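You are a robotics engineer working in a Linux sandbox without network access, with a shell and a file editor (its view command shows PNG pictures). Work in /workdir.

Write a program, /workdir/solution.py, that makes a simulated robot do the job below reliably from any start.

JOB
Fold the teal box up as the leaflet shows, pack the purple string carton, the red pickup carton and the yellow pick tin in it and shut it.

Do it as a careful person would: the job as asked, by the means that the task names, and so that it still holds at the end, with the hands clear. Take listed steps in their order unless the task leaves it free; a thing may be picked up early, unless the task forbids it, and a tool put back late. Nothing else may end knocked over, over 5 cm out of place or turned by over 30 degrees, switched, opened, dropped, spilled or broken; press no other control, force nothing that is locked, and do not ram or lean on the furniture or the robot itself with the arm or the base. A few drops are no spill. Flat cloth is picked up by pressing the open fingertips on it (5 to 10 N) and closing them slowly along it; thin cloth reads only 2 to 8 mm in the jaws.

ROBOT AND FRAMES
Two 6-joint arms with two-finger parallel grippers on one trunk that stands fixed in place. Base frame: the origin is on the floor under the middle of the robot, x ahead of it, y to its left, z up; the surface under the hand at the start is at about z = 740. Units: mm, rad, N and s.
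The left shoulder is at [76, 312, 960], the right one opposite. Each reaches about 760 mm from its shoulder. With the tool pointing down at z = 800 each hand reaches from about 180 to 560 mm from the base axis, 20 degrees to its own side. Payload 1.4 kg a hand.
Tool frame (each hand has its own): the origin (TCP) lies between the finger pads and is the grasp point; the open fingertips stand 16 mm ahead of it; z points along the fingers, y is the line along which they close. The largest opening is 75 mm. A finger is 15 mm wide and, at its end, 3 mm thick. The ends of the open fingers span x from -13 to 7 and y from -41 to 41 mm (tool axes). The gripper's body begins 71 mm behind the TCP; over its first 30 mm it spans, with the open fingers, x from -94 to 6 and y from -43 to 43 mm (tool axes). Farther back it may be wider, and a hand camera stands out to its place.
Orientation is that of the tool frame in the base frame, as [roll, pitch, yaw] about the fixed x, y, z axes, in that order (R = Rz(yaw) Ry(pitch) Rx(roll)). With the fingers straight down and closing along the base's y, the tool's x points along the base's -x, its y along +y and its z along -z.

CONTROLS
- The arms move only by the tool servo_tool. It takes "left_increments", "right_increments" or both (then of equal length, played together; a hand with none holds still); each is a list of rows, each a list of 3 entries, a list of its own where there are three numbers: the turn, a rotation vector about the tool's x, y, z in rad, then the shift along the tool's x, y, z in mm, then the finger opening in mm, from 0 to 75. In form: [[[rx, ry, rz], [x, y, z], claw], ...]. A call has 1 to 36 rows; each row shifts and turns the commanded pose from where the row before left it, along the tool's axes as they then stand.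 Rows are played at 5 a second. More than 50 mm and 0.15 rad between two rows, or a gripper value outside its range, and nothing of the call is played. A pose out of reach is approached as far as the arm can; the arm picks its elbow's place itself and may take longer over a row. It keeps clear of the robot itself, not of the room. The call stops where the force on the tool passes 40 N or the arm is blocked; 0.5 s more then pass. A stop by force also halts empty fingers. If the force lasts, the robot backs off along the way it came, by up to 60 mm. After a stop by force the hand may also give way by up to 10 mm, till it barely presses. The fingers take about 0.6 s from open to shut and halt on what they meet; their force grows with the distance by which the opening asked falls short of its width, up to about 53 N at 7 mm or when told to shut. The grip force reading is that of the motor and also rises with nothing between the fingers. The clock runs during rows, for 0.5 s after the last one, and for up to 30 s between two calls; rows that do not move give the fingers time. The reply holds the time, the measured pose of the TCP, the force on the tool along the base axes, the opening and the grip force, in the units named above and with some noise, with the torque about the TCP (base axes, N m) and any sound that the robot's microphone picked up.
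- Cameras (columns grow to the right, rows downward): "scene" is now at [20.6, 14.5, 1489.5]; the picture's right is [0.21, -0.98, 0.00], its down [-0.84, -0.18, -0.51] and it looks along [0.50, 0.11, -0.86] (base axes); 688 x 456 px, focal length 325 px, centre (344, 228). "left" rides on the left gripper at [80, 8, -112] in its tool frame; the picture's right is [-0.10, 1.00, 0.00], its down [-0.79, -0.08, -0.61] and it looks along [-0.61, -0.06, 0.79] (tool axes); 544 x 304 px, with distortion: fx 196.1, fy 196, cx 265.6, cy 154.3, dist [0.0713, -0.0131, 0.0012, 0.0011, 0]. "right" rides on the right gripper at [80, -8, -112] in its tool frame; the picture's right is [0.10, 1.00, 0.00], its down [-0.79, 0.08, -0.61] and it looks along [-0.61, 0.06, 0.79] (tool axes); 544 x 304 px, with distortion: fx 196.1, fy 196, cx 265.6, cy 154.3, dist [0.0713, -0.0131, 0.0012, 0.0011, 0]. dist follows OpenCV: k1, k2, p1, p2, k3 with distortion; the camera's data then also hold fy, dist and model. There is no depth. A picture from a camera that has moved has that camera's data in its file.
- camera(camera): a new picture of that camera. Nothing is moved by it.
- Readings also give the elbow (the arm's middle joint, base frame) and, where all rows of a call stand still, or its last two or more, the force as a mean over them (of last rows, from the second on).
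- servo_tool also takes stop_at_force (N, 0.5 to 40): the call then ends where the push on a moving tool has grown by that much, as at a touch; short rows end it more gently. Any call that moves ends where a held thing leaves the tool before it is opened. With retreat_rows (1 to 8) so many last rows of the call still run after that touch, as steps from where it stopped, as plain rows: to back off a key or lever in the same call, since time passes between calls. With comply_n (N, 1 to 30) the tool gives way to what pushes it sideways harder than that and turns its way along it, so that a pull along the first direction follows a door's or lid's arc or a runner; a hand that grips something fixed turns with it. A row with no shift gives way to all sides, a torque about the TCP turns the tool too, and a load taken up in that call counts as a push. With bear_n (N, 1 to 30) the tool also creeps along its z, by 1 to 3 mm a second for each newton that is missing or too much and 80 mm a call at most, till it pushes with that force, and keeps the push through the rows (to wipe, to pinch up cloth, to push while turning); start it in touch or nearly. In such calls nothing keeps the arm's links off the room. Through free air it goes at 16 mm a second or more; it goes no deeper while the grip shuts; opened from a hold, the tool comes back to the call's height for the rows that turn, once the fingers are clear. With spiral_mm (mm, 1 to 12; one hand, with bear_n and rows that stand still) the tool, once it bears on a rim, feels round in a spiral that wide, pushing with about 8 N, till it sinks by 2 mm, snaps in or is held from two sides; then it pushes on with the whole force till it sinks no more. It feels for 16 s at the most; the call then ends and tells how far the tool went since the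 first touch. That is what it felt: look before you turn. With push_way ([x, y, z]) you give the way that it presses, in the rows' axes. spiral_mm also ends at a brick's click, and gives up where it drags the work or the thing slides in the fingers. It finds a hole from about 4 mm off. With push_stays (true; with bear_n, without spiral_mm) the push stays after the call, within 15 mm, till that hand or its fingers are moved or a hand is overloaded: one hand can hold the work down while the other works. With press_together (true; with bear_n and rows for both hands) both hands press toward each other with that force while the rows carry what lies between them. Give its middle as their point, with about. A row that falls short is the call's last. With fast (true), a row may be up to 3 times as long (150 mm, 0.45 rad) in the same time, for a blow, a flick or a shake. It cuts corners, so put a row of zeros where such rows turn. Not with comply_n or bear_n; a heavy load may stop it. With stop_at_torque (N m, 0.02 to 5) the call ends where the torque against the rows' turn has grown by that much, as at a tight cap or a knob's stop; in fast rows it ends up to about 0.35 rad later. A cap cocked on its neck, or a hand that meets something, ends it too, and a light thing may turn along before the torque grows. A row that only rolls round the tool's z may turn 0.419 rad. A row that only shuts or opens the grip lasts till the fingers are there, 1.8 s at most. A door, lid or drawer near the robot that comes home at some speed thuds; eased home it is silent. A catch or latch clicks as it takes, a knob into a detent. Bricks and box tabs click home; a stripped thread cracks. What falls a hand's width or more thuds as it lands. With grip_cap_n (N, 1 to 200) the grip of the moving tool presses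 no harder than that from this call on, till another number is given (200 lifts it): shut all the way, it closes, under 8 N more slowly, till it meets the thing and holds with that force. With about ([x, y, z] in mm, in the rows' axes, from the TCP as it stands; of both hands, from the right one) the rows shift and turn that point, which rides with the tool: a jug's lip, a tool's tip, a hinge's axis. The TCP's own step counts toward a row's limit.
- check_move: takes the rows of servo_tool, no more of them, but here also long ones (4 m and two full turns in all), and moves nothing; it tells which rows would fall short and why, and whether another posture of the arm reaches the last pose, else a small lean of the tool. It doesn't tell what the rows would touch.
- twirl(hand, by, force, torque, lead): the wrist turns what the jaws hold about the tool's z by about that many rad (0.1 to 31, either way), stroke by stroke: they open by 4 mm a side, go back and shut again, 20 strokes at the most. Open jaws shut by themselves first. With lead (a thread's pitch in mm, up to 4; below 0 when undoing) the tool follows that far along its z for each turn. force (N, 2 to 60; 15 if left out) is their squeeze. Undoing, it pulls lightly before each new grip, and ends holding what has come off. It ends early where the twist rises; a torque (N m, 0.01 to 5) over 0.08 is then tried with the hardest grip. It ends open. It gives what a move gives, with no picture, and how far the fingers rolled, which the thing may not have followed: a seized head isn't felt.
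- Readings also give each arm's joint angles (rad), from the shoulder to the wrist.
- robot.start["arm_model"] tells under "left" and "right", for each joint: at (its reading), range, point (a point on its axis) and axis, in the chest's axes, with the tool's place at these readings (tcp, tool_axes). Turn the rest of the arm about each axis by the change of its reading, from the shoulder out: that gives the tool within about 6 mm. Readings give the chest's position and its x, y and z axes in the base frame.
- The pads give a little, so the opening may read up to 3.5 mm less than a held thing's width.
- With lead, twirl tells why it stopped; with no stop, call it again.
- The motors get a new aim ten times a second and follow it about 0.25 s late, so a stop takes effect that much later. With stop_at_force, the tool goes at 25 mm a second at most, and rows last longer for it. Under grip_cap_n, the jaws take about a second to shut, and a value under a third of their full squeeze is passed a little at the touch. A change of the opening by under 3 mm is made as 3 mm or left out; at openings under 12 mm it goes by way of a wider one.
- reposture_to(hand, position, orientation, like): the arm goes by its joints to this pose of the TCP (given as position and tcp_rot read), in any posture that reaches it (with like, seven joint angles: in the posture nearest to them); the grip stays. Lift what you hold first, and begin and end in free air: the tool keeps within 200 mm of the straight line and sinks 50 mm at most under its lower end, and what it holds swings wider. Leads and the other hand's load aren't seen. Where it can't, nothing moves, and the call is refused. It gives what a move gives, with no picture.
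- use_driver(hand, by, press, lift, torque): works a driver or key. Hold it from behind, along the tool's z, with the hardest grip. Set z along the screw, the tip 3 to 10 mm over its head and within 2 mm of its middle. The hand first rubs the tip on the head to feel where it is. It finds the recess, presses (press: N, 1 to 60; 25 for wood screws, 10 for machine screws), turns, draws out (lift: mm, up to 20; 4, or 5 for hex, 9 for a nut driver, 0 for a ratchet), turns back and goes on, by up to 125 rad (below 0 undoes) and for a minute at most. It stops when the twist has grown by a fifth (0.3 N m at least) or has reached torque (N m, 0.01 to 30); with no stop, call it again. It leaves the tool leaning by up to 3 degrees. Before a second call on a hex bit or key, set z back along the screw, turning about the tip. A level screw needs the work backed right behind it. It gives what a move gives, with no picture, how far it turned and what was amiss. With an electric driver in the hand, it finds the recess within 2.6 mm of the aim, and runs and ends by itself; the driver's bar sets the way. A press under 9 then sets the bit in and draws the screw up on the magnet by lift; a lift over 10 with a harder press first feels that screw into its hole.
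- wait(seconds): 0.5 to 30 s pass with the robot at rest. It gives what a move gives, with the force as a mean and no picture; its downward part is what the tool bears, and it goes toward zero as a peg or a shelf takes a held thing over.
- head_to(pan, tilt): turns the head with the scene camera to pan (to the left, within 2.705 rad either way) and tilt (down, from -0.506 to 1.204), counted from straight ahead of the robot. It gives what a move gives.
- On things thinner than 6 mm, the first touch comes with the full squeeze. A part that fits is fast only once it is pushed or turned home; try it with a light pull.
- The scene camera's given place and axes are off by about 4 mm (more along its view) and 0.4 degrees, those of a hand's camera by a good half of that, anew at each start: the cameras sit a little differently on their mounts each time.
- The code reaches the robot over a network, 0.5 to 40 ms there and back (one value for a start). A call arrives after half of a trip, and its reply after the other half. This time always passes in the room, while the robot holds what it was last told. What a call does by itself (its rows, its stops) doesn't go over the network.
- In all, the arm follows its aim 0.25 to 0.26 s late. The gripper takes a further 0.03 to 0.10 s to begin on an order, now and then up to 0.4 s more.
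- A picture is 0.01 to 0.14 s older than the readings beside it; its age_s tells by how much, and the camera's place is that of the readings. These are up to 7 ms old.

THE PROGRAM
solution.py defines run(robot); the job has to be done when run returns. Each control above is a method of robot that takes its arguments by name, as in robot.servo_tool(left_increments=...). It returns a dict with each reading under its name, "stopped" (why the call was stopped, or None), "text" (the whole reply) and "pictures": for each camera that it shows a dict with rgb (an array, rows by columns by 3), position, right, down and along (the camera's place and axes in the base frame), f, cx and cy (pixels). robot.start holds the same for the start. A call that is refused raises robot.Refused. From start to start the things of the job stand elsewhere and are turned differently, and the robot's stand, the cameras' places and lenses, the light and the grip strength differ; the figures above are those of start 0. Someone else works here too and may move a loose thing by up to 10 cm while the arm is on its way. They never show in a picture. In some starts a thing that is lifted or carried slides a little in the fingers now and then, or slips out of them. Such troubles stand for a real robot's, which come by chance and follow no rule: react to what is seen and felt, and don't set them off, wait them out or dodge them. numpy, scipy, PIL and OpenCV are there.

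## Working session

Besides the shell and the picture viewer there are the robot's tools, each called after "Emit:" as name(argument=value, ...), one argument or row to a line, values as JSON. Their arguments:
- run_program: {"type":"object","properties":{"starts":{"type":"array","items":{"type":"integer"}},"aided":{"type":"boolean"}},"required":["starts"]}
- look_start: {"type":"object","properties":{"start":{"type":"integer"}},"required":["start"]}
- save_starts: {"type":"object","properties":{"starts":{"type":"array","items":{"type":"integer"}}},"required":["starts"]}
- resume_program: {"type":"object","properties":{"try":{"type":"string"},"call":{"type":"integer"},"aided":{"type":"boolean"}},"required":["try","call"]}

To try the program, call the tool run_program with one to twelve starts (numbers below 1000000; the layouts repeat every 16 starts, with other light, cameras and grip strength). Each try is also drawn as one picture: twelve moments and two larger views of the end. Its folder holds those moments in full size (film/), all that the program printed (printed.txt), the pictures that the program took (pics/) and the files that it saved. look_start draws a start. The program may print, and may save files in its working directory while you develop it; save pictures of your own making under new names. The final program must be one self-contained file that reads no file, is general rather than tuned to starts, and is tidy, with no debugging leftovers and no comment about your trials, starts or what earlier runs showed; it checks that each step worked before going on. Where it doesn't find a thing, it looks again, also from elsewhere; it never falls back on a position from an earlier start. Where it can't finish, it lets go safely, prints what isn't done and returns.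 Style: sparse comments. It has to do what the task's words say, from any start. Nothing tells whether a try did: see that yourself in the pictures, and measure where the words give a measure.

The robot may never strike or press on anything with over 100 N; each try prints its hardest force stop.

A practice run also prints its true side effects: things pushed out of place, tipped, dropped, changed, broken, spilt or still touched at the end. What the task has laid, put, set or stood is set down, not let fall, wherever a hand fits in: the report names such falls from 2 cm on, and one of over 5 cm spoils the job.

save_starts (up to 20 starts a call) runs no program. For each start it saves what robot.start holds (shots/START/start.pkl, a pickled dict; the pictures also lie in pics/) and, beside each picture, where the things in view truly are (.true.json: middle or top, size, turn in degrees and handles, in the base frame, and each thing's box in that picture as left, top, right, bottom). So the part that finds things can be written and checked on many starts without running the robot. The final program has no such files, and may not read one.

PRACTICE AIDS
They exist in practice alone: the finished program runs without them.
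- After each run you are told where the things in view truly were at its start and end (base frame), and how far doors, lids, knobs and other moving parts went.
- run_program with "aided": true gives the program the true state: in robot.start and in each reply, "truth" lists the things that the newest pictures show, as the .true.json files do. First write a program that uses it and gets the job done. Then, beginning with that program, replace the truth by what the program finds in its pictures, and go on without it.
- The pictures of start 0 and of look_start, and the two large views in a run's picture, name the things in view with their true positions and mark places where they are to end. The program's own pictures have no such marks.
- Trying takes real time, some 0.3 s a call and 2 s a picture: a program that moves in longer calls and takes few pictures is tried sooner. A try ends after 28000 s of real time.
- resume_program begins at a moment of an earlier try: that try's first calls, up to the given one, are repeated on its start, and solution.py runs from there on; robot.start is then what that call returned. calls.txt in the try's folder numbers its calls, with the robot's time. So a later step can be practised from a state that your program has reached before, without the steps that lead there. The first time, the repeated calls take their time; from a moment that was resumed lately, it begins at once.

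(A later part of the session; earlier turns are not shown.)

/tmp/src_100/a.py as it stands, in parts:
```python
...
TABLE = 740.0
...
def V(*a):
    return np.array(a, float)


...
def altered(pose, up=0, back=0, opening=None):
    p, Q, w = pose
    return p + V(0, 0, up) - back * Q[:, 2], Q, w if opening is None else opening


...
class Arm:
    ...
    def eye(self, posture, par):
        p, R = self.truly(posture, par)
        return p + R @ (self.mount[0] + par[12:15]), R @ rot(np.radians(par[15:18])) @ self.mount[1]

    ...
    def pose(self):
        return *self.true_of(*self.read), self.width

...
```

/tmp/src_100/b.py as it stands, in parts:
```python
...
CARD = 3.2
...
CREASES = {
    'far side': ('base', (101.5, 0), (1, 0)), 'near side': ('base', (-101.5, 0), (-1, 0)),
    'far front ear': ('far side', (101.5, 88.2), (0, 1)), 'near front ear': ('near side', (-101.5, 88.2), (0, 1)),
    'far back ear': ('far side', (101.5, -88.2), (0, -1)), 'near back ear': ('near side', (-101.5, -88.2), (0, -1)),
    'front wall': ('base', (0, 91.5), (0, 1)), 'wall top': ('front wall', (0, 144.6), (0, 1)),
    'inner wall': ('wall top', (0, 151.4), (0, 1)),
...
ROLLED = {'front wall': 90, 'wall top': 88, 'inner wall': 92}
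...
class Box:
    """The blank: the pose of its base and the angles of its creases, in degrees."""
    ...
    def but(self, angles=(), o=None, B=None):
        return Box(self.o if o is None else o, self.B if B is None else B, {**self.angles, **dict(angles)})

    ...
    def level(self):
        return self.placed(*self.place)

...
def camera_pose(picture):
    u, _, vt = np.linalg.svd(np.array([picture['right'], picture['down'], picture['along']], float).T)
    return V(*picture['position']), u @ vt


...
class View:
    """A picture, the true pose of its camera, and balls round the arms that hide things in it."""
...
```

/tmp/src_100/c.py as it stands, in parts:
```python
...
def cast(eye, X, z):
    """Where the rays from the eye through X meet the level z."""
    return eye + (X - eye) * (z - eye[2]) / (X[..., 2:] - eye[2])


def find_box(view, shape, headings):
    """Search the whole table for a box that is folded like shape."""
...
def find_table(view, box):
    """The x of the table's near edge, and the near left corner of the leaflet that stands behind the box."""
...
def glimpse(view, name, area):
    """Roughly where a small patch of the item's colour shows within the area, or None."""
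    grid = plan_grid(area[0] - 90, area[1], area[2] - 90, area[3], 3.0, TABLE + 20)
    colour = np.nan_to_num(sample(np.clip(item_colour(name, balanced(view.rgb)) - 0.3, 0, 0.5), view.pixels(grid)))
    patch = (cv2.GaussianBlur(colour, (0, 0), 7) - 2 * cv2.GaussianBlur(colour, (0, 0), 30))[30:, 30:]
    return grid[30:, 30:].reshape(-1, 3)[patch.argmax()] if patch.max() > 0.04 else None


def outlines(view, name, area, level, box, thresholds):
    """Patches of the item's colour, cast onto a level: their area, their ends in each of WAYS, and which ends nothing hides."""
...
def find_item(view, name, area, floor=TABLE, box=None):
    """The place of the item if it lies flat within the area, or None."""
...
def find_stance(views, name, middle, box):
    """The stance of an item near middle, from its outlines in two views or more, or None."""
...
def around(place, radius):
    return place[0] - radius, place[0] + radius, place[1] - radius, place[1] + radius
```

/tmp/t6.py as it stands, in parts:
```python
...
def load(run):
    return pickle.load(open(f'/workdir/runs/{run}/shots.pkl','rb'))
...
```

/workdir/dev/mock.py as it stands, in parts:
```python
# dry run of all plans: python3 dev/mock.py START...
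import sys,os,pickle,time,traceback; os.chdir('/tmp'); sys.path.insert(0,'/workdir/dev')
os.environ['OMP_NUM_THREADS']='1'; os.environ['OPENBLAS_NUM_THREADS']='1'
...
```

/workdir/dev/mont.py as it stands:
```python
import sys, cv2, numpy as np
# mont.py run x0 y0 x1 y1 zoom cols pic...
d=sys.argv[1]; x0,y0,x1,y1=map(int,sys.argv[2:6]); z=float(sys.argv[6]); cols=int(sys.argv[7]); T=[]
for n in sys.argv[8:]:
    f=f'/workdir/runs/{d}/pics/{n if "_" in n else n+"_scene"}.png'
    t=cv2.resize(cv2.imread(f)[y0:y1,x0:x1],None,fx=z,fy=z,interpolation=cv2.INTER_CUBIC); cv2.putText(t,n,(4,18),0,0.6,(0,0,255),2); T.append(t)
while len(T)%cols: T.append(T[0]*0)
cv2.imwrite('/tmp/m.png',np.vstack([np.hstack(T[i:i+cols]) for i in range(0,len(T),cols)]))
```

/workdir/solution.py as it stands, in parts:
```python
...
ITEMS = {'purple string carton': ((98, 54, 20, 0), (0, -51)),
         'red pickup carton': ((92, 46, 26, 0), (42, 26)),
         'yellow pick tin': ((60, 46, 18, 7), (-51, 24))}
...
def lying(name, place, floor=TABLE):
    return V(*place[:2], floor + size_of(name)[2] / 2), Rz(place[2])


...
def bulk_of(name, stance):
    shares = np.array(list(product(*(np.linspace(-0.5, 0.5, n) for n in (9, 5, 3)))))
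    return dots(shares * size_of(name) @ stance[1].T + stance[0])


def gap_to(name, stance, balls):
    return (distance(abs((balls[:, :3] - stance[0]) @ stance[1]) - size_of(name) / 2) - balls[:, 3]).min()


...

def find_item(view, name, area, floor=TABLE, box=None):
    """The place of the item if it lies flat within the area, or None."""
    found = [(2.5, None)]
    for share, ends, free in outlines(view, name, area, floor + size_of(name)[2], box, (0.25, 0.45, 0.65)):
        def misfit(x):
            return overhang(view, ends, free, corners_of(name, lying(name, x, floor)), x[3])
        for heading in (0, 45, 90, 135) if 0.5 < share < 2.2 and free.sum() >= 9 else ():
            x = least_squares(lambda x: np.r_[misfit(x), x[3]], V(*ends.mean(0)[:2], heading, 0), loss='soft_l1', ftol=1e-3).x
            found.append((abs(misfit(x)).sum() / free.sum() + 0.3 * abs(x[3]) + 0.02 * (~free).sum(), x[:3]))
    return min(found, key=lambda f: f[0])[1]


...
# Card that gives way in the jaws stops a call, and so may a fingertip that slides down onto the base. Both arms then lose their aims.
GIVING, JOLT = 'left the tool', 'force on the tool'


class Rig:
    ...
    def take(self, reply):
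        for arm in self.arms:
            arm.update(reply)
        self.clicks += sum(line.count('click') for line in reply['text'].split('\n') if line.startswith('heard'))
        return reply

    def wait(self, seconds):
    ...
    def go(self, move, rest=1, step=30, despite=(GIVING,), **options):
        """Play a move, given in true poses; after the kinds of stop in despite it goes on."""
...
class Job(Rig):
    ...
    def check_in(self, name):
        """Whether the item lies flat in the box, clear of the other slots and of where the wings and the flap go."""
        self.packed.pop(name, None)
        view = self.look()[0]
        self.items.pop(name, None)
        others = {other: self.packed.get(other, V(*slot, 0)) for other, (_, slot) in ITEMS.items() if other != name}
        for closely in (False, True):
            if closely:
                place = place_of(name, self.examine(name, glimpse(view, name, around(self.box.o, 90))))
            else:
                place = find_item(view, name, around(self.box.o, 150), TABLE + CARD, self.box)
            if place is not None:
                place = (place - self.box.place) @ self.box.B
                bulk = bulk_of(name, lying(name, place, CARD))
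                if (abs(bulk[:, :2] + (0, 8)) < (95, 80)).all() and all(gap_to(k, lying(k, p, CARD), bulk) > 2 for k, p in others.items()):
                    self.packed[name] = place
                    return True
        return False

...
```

View /tmp/m.png

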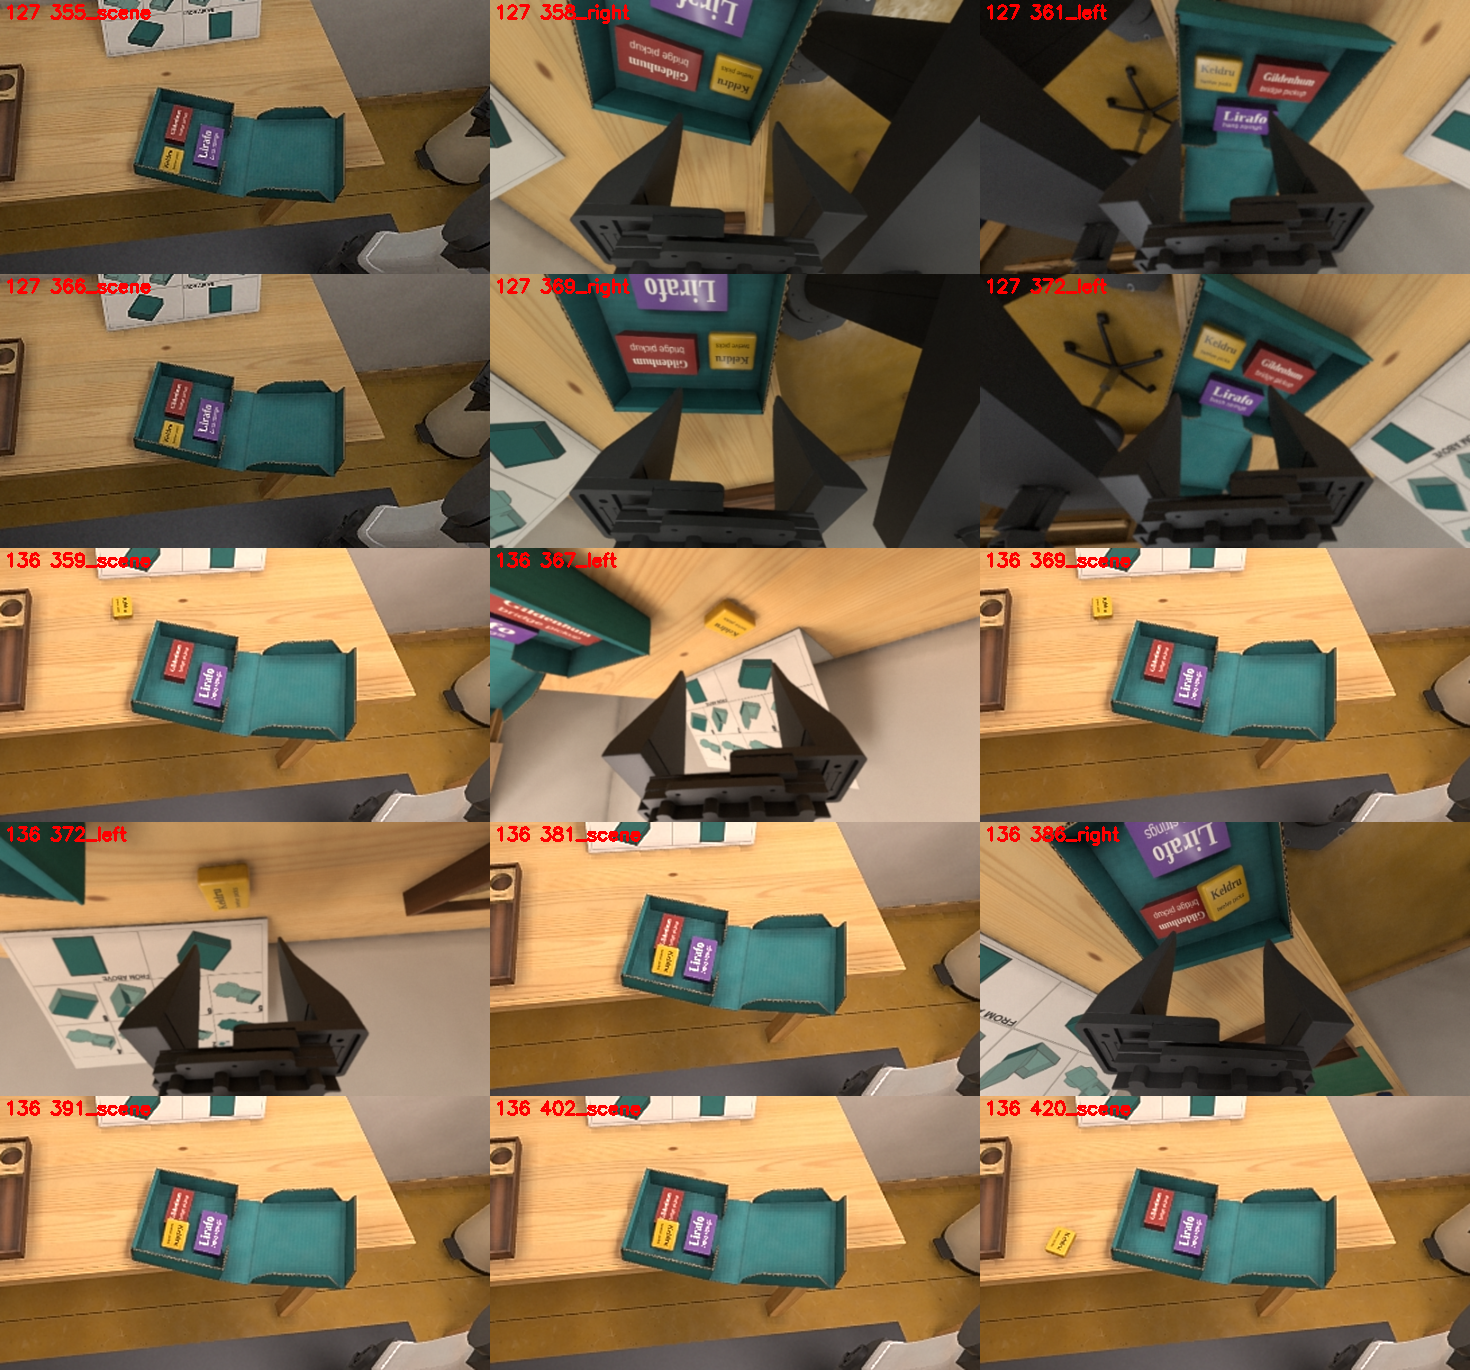

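```bash
cd /workdir; cat > /tmp/t3.py <<'E'
import sys, glob, json, cv2, numpy as np
sys.path.insert(0,'/workdir'); from solution import *
d='/workdir/runs/100_start127/pics/'
def view(f):
    p=json.load(open(d+f+'.json')); p['rgb']=cv2.imread(d+f+'.png')[...,::-1].copy()
    return View(p,camera_pose(p),np.array([[0,0,0,1.]]))
name='yellow pick tin'
v=view('355_scene')
box=Box(np.zeros(3),np.eye(3)).but({**{k:89 for k in CREASES},**ROLLED,'back wall':3,'lid':0})
box=find_box(v,box,np.arange(-40,1,4)).level(); print(box.place)
m=glimpse(v,name,around(box.o,90)); print(m)
for fs in (['355_scene','358_right','361_left'],['366_scene','369_right','372_left']):
    views=[view(f) for f in fs]
    for f,w in zip(fs,views):
        due=cast(w.pose[0],m,TABLE+8)
        P=[(round(s*np.exp(-np.linalg.norm(e.mean(0)-due)/40),3),round(s,2),int(np.linalg.norm(e.mean(0)-due)),int(fr.sum())) for s,e,fr in outlines(w,name,around(due,130),TABLE+8,box,(0.45,))]
        print(f,[tuple(map(float,p)) for p in P])
    print(find_stance(views,name,m,box))
E
python3 /tmp/t3.py
```

```text
[ 404.25165612 -121.38964593  -17.30551228]
None
Traceback (most recent call last):
  File "/tmp/t3.py", line 15, in <module>
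    due=cast(w.pose[0],m,TABLE+8)
  File "/workdir/solution.py", line 561, in cast
    return eye + (X - eye) * (z - eye[2]) / (X[..., 2:] - eye[2])
                  ~~^~~~~
TypeError: unsupported operand type(s) for -: 'NoneType' and 'float'
```

```bash
cd /workdir; python3 - <<'E'
s=open('/tmp/t3.py').read()
s=s.replace("m=glimpse(v,name,around(box.o,90)); print(m)","""b0=find_box(view('005_scene'),Box(np.zeros(3),np.eye(3)),range(-60,61,4)).level(); near=find_table(view('005_scene'),b0)[0]; print(near)
for f in ('353_scene','355_scene','364_scene','366_scene'): print(f,glimpse(view(f),name,around(box.o,90)),glimpse(view(f),name,(near+20,near+560,-450,550)), find_item(view(f),name,around(box.o,150),TABLE+CARD,box))
m=V(370,-82,760)""")
open('/tmp/t3.py','w').write(s)
E
python3 /tmp/t3.py
```

```text
[ 404.25165612 -121.38964593  -17.30551228]
307.3123153438726
353_scene None [366.31231534 -84.         760.        ] None
355_scene None [366.31231534 -84.         760.        ] None
364_scene None [366.31231534 -84.         760.        ] None
366_scene None [366.31231534 -84.         760.        ] None
355_scene [(0.62, 0.83, 11.0, 20.0), (0.256, 4.03, 110.0, 24.0)]
358_right [(0.544, 1.05, 26.0, 17.0), (0.036, 0.89, 128.0, 24.0)]
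361_left [(0.114, 0.26, 33.0, 24.0), (0.109, 2.01, 116.0, 24.0)]
(array([357.17326948, -83.08022853, 750.56672447]), array([[-9.33174540e-01, -3.59423526e-01,  7.86254444e-05],
       [ 3.59423517e-01, -9.33174541e-01, -1.07768387e-04],
       [ 1.12105757e-04, -7.23068813e-05,  9.99999991e-01]]))
366_scene [(0.595, 0.8, 11.0, 20.0), (0.251, 4.02, 110.0, 24.0)]
369_right [(0.531, 1.04, 26.0, 17.0), (0.065, 1.64, 128.0, 24.0)]
372_left [(0.587, 0.99, 20.0, 24.0), (0.101, 2.16, 122.0, 24.0)]
(array([354.53715889, -83.63773108, 750.49831278]), array([[ 9.30887859e-01,  3.65305039e-01, -1.51872558e-04],
       [-3.65305027e-01,  9.30887871e-01,  9.84021145e-05],
       [ 1.77323111e-04, -3.61215246e-05,  9.99999984e-01]]))
```

```bash
cd /workdir; sed -n 140,188p src/d.py; sed -n 317,372p src/e.py; sed -n 657,676p src/e.py; sed -n 240,300p runs/100_start134/calls.txt | tr '\n' ';'; echo; sed -n 240,290p runs/100_start135/calls.txt | tr '\n' ';'; grep -l "blocked" runs/0[89]*/printed.txt runs/100*/printed.txt
```

```text
        for via in [(q0 + q1) / 2, *vias[(np.linalg.norm(vias - q0, axis=1) + np.linalg.norm(vias - q1, axis=1)).argsort()]]:
            path = np.vstack([np.linspace(a, b, int(abs(b - a).max() / 0.08) + 2)[1:] for a, b in ((q0, via), (via, q1))])
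            if all(clearance(q) > min(room, c0 + 40 * abs(q - q0).max() - 3, c1 + 40 * abs(q - q1).max() - 3) for q in rng.permutation(path)):
                return [(*arm.forward(q)[:2], pose[2] if t > 0.5 else opening) for q, t in zip(path, shares(len(path)))]

    def travel(self, arm, pose, rest=0):
        path = self.route(arm, pose, 25) or self.route(arm, pose, 8)
        if not path:
            raise Setback(f'the {arm.name} arm has no free way')
        self.go({arm: path}, rest, step=45)

    def park(self, arm):
        if not arm.parked:
            self.travel(arm, arm.rest)
        if arm.astray:
            # A row that fell short has left the aim unknown; this move sets it anew.
            p, R = arm.read
            self.take(self.robot.reposture_to(hand=arm.name, position=p.tolist(), like=list(arm.angles),
                                              orientation=Rotation.from_matrix(R).as_euler('xyz').tolist()))
            arm.aim, arm.astray = (p, R), False

    def begin(self, move, rest=1, **options):
        """Travel to where a move starts, and play it."""
        for arm, path in move.items():
            self.travel(arm, path[0])
        self.go(move, rest, **options)

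    def view(self, camera):
        picture = self.robot.camera(camera=camera)['pictures'][camera]
        if camera == 'scene':
            c, C = camera_pose(picture)
            pose = c + C @ self.scene_error[0], C @ self.scene_error[1]
        else:
            arm = self.arms[camera == 'right']
            pose = arm.eye(arm.posture_of(picture), arm.par)
        return View(picture, pose, np.vstack([arm.shadow() for arm in self.arms]))

    def expect(self, angles):
        """angles: for each crease that has been worked, its least, likeliest and greatest angle."""
        self.box = self.box.but({crease: angle for crease, (_, angle, _) in angles.items()})
        self.doubts.update({crease: (low, high) for crease, (low, _, high) in angles.items()})

    def look(self, *cameras, lifted=False, faith=0):
        """Measure where the box is, and the creases in doubt."""
        views = [self.view(camera) for camera in ('scene', *cameras)]
        spread = spread_of(10, 10, 5, 4, 2.5) if lifted else spread_of(8, 0.7, 0.4, 3, 2.5)
        guesses = [(self.box.but(SPRUNG), self.doubts), (self.box.but(ROLLED), {})] if 'front wall' in self.doubts else [(self.box, self.doubts)]
        fits = [(locate(views, guess, spread, doubts, faith), guess, doubts) for guess, doubts in guesses]
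        box, guess, doubts = max(fits, key=lambda f: merit(views, f[0]))
    def spot(self, home, options, arm, carry):
        """The place near home where the next step has the most room, or None if the box may stay."""
        def cost(place):
            return abs(place - home) @ (0.0008, 0.0005, 0.003)

        def worth(place, price, best):
            way, floor = self.box.slid(place), best + price
            room = self.box_room(way) if ROOMY > floor else floor
            if room > floor:
                room = min(room, self.room([{arm: [carry(box) for box in way[2:]]}], floor=floor))
            if room > floor:
                room = min(room, self.choose(options(way[-1]), {arm: carry(way[-1])} if arm is self.left else (), floor)[0])
            return room - price if room > floor else -9.0
        here = self.box.place
        best, choice = worth(here, cost(here) - 0.04, -9.0), None
        for steps in (product(range(-80, 81, 20), range(-150, 61, 30), range(-30, 31, 10)), product((-10, 0, 10), (-15, 0, 15), (-5, 0, 5))):
            for place in sorted(np.array(list(steps)) + (home if choice is None else choice), key=cost):
                value = worth(place, cost(place), best)
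                if value > best:
                    best, choice = value, place
        return choice

    def arrange(self, home, options, carry, arm=None):
        """Slide the box to a good place for the next step, pin it there, and plan that step."""
        arm = arm or self.left
        place = self.spot(V(*home), options, arm, carry)
        if place is not None:
            if arm is self.left:
                self.park(self.right)
            for lead in (0, 1):
                way = [self.box] + self.box.slid(place + lead * (place - self.box.place))
                self.go({arm: [carry(box) for box in way] + [carry(way[-1]), carry(way[-1], 6)]}, rest=2, step=14)
                self.box = self.box.placed(*place)
                self.look()
                if np.linalg.norm((place - self.box.place) * (1, 1, 2)) < 7:
                    break
        elif self.holding:
            self.go({arm: [carry(self.box, 6)]})
        return self.choose(options(self.box), {arm: arm.pose} if arm is self.left else ())[1]

    def bend(self, plan, seconds, angles):
        """Pinch a panel with the right hand, hold it bent beyond its angle till the crease has set, and let it back."""
        reach, pinch, fold, leave = plan
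        self.begin(reach)
        self.expect({crease: (low, self.box.angles[crease], high) for crease, (low, _, high) in angles.items()})
        self.go(pinch, rest=3)
        self.check_grip(self.right)
        self.expect(angles)
        self.go(fold, rest=2)
        self.wait(seconds)
        self.check_grip(self.right)
        self.go(leave, rest=2)
        self.look('right', faith=12)

    # ------------------------------------------------------------ sides and ears

    def wing_options(self, wing, box):
        right, s = self.right, 1 if wing == 'far wing' else -1
        start, low = max(box.angles[wing], 8), box.angles['lid']
        for high in ((50, 36) if s > 0 else (30, 40, 20)):
            for lean in (15, 8, 0):
                def pose(angle, lid, opening=0, back=0):
                    return altered(on_panel(box.but({wing: angle, 'lid': lid}), wing, s * 129.8, -281.6, 90 + s * lean, s, opening), back=back)
                rest = max(low, 0.5 * high)
                yield 0.003 * (15 - lean), [
                    {right: [pose(start, low, 60, 45), pose(start, low, 60)]}, {right: [pose(start, low)]},
                    {right: [pose(start + (156 - start) * t, low + (high - low) * min(1, 1.5 * t)) for t in shares(10)]},
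                    {right: [pose(140, high), pose(125, high), pose(106, (high + rest) / 2), pose(90, rest), pose(90, rest, 40), pose(90, rest, 40, 45)]}]

    def fold_wing(self, wing):
        plan = self.arrange((430, -135, -55), partial(self.wing_options, wing), self.hold_wall(self.left, -25, 17))
        back = self.box.angles['back wall']
        self.bend(plan, 8, {wing: (0, 90, 110), 'back wall': (back - 12, back - 1, back + 9), 'lid': (6, 21, 36)})
        require(self.box.angles[wing] > 81, f'the {wing} springs back too far')

    def flap_options(self, box):
240 625.6 s servo_tool;241 626.9 s servo_tool;242 628.6 s servo_tool;243 635.0 s servo_tool;244 643.5 s wait;245 647.8 s servo_tool;246 647.8 s camera;247 647.8 s camera;248 656.4 s servo_tool;249 658.7 s servo_tool;250 658.7 s camera;251 661.6 s servo_tool;252 661.6 s camera;253 669.4 s servo_tool;254 670.5 s servo_tool;255 671.7 s servo_tool;256 678.2 s servo_tool;257 678.3 s camera;258 680.6 s servo_tool;259 687.7 s servo_tool;260 688.8 s servo_tool;261 689.9 s servo_tool;262 696.5 s servo_tool;263 696.5 s camera;264 699.3 s servo_tool;265 706.5 s servo_tool;266 707.8 s servo_tool;267 709.6 s servo_tool;268 715.7 s servo_tool;269 724.2 s wait;270 728.3 s servo_tool;271 728.3 s camera;272 728.4 s camera;273 735.0 s servo_tool;274 738.1 s servo_tool;275 738.1 s camera;276 741.5 s servo_tool;277 742.9 s servo_tool;278 744.6 s servo_tool;279 749.5 s servo_tool;280 756.0 s wait;281 759.4 s servo_tool;282 759.4 s camera;283 759.4 s camera;284 765.3 s servo_tool;285 767.7 s servo_tool;286 767.7 s camera;287 770.9 s servo_tool;288 770.9 s camera;289 772.7 s servo_tool;290 774.0 s servo_tool;291 779.0 s servo_tool;292 779.0 s camera;293 781.1 s head_to;294 781.1 s camera;295 782.2 s head_to;296 788.2 s servo_tool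;297 788.2 s camera;298 793.6 s servo_tool;299 800.4 s servo_tool;300 800.4 s camera;
240 637.0 s wait;241 641.2 s servo_tool;242 641.2 s camera;243 641.2 s camera;244 650.2 s servo_tool;245 652.5 s servo_tool;246 652.5 s camera;247 660.2 s servo_tool;248 661.5 s servo_tool;249 663.3 s servo_tool;250 669.4 s servo_tool;251 677.9 s wait;252 682.0 s servo_tool;253 682.1 s camera;254 682.1 s camera;255 688.7 s servo_tool;256 692.7 s servo_tool;257 692.7 s camera;258 696.0 s servo_tool;259 697.4 s servo_tool;260 699.1 s servo_tool;261 704.0 s servo_tool;262 710.5 s wait;263 713.9 s servo_tool;264 713.9 s camera;265 713.9 s camera;266 719.2 s servo_tool;267 721.6 s servo_tool;268 721.6 s camera;269 724.8 s servo_tool;270 724.8 s camera;271 726.7 s servo_tool;272 728.0 s servo_tool;273 733.0 s servo_tool;274 733.0 s camera;275 739.2 s servo_tool;276 739.2 s camera;277 740.3 s servo_tool;278 742.4 s servo_tool;279 745.3 s servo_tool;280 749.3 s servo_tool;281 751.2 s servo_tool;282 752.7 s servo_tool;283 754.0 s servo_tool;284 759.4 s servo_tool;285 759.4 s camera;286 760.3 s camera;287 767.1 s servo_tool;288 767.1 s camera;289 768.2 s servo_tool;290 770.3 s servo_tool;runs/100_start134/printed.txt
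```

```bash
cd /workdir; grep -n "def body" -A32 src/a.py; grep -n "def joints" -A30 src/a.py; python3 dev/mont.py 100_start134 0 0 688 456 0.7 3 272 279 283 285 290 296 304 308 315
```

```text
220:    def body(self, q, opening):
221-        """Balls round the hand and forearm, the wrist last; and how far the arm is from the trunk."""
222-        p, R, points, _ = self.forward(q)
223-        h = opening / 2
224-        jaw = [(-70, 22, -85, 26), (-18, 22, -85, 26), (-12, h + 10, -40, 18), (-50, h + 12, -50, 16), (-3, h + 4, -12, 11), (0, h, 9, 7)]
225-        hand = np.array([(-44, 0, -125, 30), (80, 8 * self.side, -112, 24), (30, 0, -112, 20)] + jaw + [(x, -y, z, r) for x, y, z, r in jaw], float)
226-        hand[:, :3] = p + hand[:, :3] @ R.T
227-        balls = np.vstack([hand, dots(np.linspace(points[2], points[3], 5), 40), dots(points[4:5], 40)])
228-        jaw = [(-44, 25, -80, 26), (0, h, 5, 0), (-55, h + 8, -45, 12)]
229-        core = np.array([(-44, 0, -125, 16), (80, 8 * self.side, -112, 26)] + jaw + [(x, -y, z, r) for x, y, z, r in jaw], float)
230-        core[:, :3] = p + core[:, :3] @ R.T
231-        mast = distance(abs(points[3:5, :2] + (500, 0)) - (500, 120)).min() - 26
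232-        return balls, min(mast, trunk_gap(np.vstack([core, (*points[3], 23), (*points[4], 37)])))
233-
234-    def swept(self, poses):
235-        return np.vstack([self.body(self.joints(p, R)[0], opening)[0] for p, R, opening in poses])
236-
237-    def shadow(self):
238-        """Balls round all of the arm that can hide things from a camera."""
239-        q = self.joints(*self.pose[:2])[0]
240-        _, shoulder, elbow, bend, wrist, _ = self.forward(q)[2]
241-        return np.vstack([self.body(q, self.width)[0] + V(0, 0, 0, 3), dots(np.linspace(shoulder, elbow, 6), 52),
242-                          dots(np.linspace(elbow, bend, 8), np.linspace(62, 42, 8)), dots(np.linspace(bend, 1.6 * wrist - 0.6 * bend, 4), 42)])
143:    def joints(self, p, R):
144-        """Joint angles for a pose, and the margin left to the limits (negative: out of reach)."""
145-        s = self.side
146-        w = p - 166.3 * R[:, 2] - 44 * R[:, 0] - V(60, 300 * s, 960)
147-        a = np.arctan2(w[1], w[0])
148-        M = rot([0, 0, -a]) @ R @ self.tool0.T
149-        pitch = np.arctan2(-s * M[0, 1], -s * M[2, 1])
150-        r, z = np.hypot(w[0], w[1]) - 20 - 74 * np.sin(pitch), w[2] - 74 * np.cos(pitch)
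151-        upper, fore, d = 264, np.hypot(60, 245), np.hypot(r, z)
152-        e = np.arccos(np.clip((d * d - upper ** 2 - fore ** 2) / (2 * upper * fore), -1, 1))
153-        q2 = np.arctan2(r, z) - np.arctan2(fore * np.sin(e), upper + fore * np.cos(e))
154-        q3 = e + np.arctan2(60, 245)
155-        q = V(-s * a, q2, q3, (pitch - q2 - q3 + np.pi) % (2 * np.pi) - np.pi,
156-              np.arccos(np.clip(M[1, 1], -1, 1)), np.arctan2(-s * M[1, 0], s * M[1, 2]))
157-        return q, min((q - self.LIMITS[:, 0]).min(), (self.LIMITS[:, 1] - q).min(), (upper + fore - d) / 100)
158-
159-    def posture(self, p, R):
160-        q = self.joints(p, R)[0]
161-        p0, R0, points, axes = self.forward(q)
162-        load = np.einsum('ij,ij->i', axes, np.cross(p0 - 60 * R0[:, 2] - points, [0, 0, -1])) / 400
163-        return q, load, p - p0
164-
165-    def truly(self, posture, par):
166-        q, load, rest = posture
167-        p, R = self.forward(q + np.radians(par[:6] + par[18:] * load))[:2]
168-        Q, o = rot(np.radians(par[6:9])), self.points[0]
169-        return o + Q @ (p + rest - o) + par[9:12], Q @ R
170-
171-    def true_of(self, p, R):
172-        return self.truly(self.posture(p, R), self.par)
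173-
```

View /tmp/m.png

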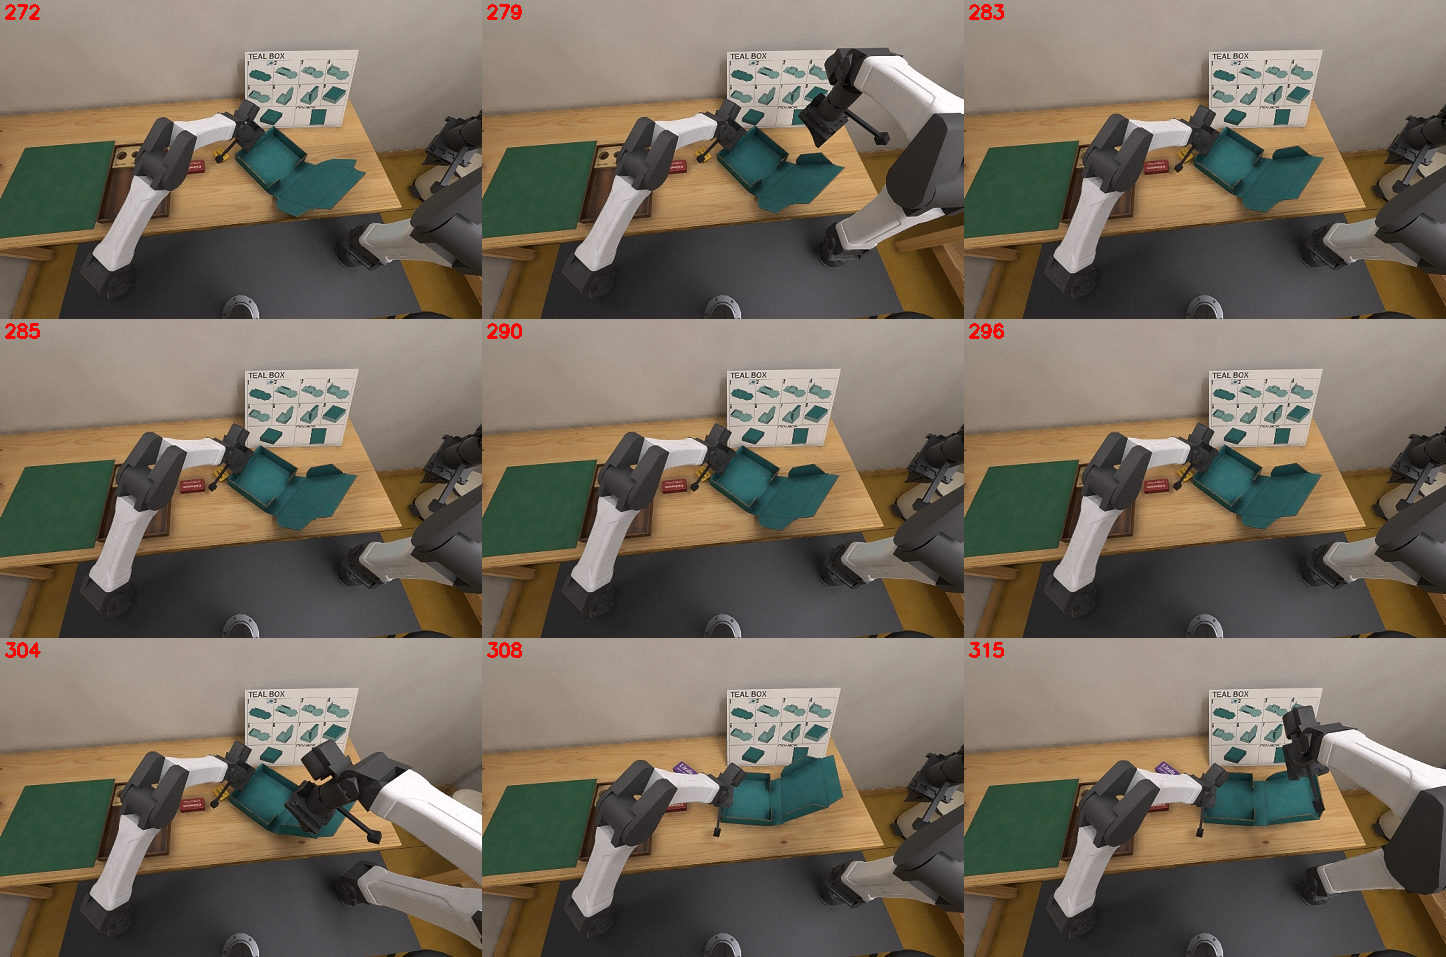

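```bash
cd /workdir; grep -n "def parked" -B1 -A4 src/a.py; grep -n "def goal" -B1 -A4 src/a.py; python3 - <<'E'
import sys
sys.path.insert(0,'/workdir/dev'); from sub import *
sub('d',"""        for arm in self.arms:
            arm.aim, arm.astray = arm.read, False
        if not any""","""        for arm in self.arms:
            if f'({arm.name} hand): {CRAMPED}' in stopped and not arm.parked:
                arm.barred.append(arm.goal)
            arm.aim, arm.astray = arm.read, False
        if not any""","""GIVING, JOLT = 'left the tool', 'force on the tool'
""","""GIVING, JOLT = 'left the tool', 'force on the tool'
CRAMPED = 'the arm was blocked (arm near the robot'
""")
sub('c',"def find_item(view, name, area, floor=TABLE, box=None):","def find_item(view, name, area, floor=TABLE, box=None, tolerance=2.5):","found = [(2.5, None)]","found = [(tolerance, None)]")
sub('e',"""                place = find_item(view, name, around(self.box.o, 150), TABLE + CARD, self.box)
""","""                # In the shade of the walls an item shows less of its colour.
                place = find_item(view, name, around(self.box.o, 150), TABLE + CARD, self.box, tolerance=3.2)
""")
E
sh mk.sh final; diff /tmp/solution_100.py solution.py; cat > /tmp/t4.py <<'E'
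import sys, glob, json, cv2, pickle, numpy as np
sys.path.insert(0,'/workdir'); from solution import *
def view(f):
    p=json.load(open('/workdir/runs/'+f+'.json')); p['rgb']=cv2.imread('/workdir/runs/'+f+'.png')[...,::-1].copy()
    return View(p,camera_pose(p),np.array([[0,0,0,1.]]))
name='yellow pick tin'
for f in ('100_start127/pics/353_scene','099_start131/pics/365_scene','100_start136/pics/381_scene','100_start136/pics/391_scene'):
    v=view(f); box=find_box(v,Box(np.zeros(3),np.eye(3)).but({**{k:89 for k in CREASES},**ROLLED,'back wall':3,'lid':0}),np.arange(-40,1,4)).level()
    P={k:find_item(v,k,around(box.o,150),TABLE+CARD,box,3.2) for k in ITEMS}
    P={k:V(*ITEMS[k][1],0) if p is None and k!=name else None if p is None else (p-box.place)@box.B for k,p in P.items()}
    if P[name] is None: print(f,None); continue
    bulk=bulk_of(name,lying(name,P[name],CARD))
    print(f,P[name].round(),(abs(bulk[:, :2] + (0, 8)) < (95, 80)).all(),[round(gap_to(k,lying(k,p,CARD),bulk)) for k,p in P.items() if k!=name])
start=pickle.load(open(sorted(glob.glob('/workdir/shots/*/start.pkl'))[0],'rb'))
class R:
    class Refused(Exception): pass
    def servo_tool(self,**k):
        t="stopped in row 3 (right hand): the arm was blocked (arm near the robot's body); the commanded pose is now the measured one"
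        return {**start,'stopped':t,'text':t}
r=R(); r.start=start; j=Job(r)
try: j.go({j.right:[altered(j.right.goal,up=30)]})
except Setback as e: print(e,len(j.right.barred),len(j.left.barred))
E
python3 /tmp/t4.py
```

```text
206-    @property
207:    def parked(self):
208-        return np.linalg.norm(self.goal[0] - self.rest[0]) < 45
209-
210-    def azimuth(self, point):
211-        return np.degrees(np.arctan2(point[1] - 300 * self.side, point[0] - 60))
202-    @property
203:    def goal(self):
204-        return *self.true_of(*self.aim), self.grip
205-
206-    @property
207-    def parked(self):
721c721
< def find_item(view, name, area, floor=TABLE, box=None):
---
> def find_item(view, name, area, floor=TABLE, box=None, tolerance=2.5):
723c723
<     found = [(2.5, None)]
---
>     found = [(tolerance, None)]
769a770
> CRAMPED = 'the arm was blocked (arm near the robot'
831a833,834
>             if f'({arm.name} hand): {CRAMPED}' in stopped and not arm.parked:
>                 arm.barred.append(arm.goal)
1760c1763,1764
<                 place = find_item(view, name, around(self.box.o, 150), TABLE + CARD, self.box)
---
>                 # In the shade of the walls an item shows less of its colour.
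>                 place = find_item(view, name, around(self.box.o, 150), TABLE + CARD, self.box, tolerance=3.2)
100_start127/pics/353_scene [-55.  25. 162.] True [19, 14]
099_start131/pics/365_scene [-53.  21. 180.] True [29, 17]
100_start136/pics/381_scene [-24.  23.  -2.] True [24, -9]
100_start136/pics/391_scene [-25.  23.  -2.] True [24, -9]
stopped in row 3 (right hand): the arm was blocked (arm near the robot's body); the commanded pose is now the measured one 1 0
```

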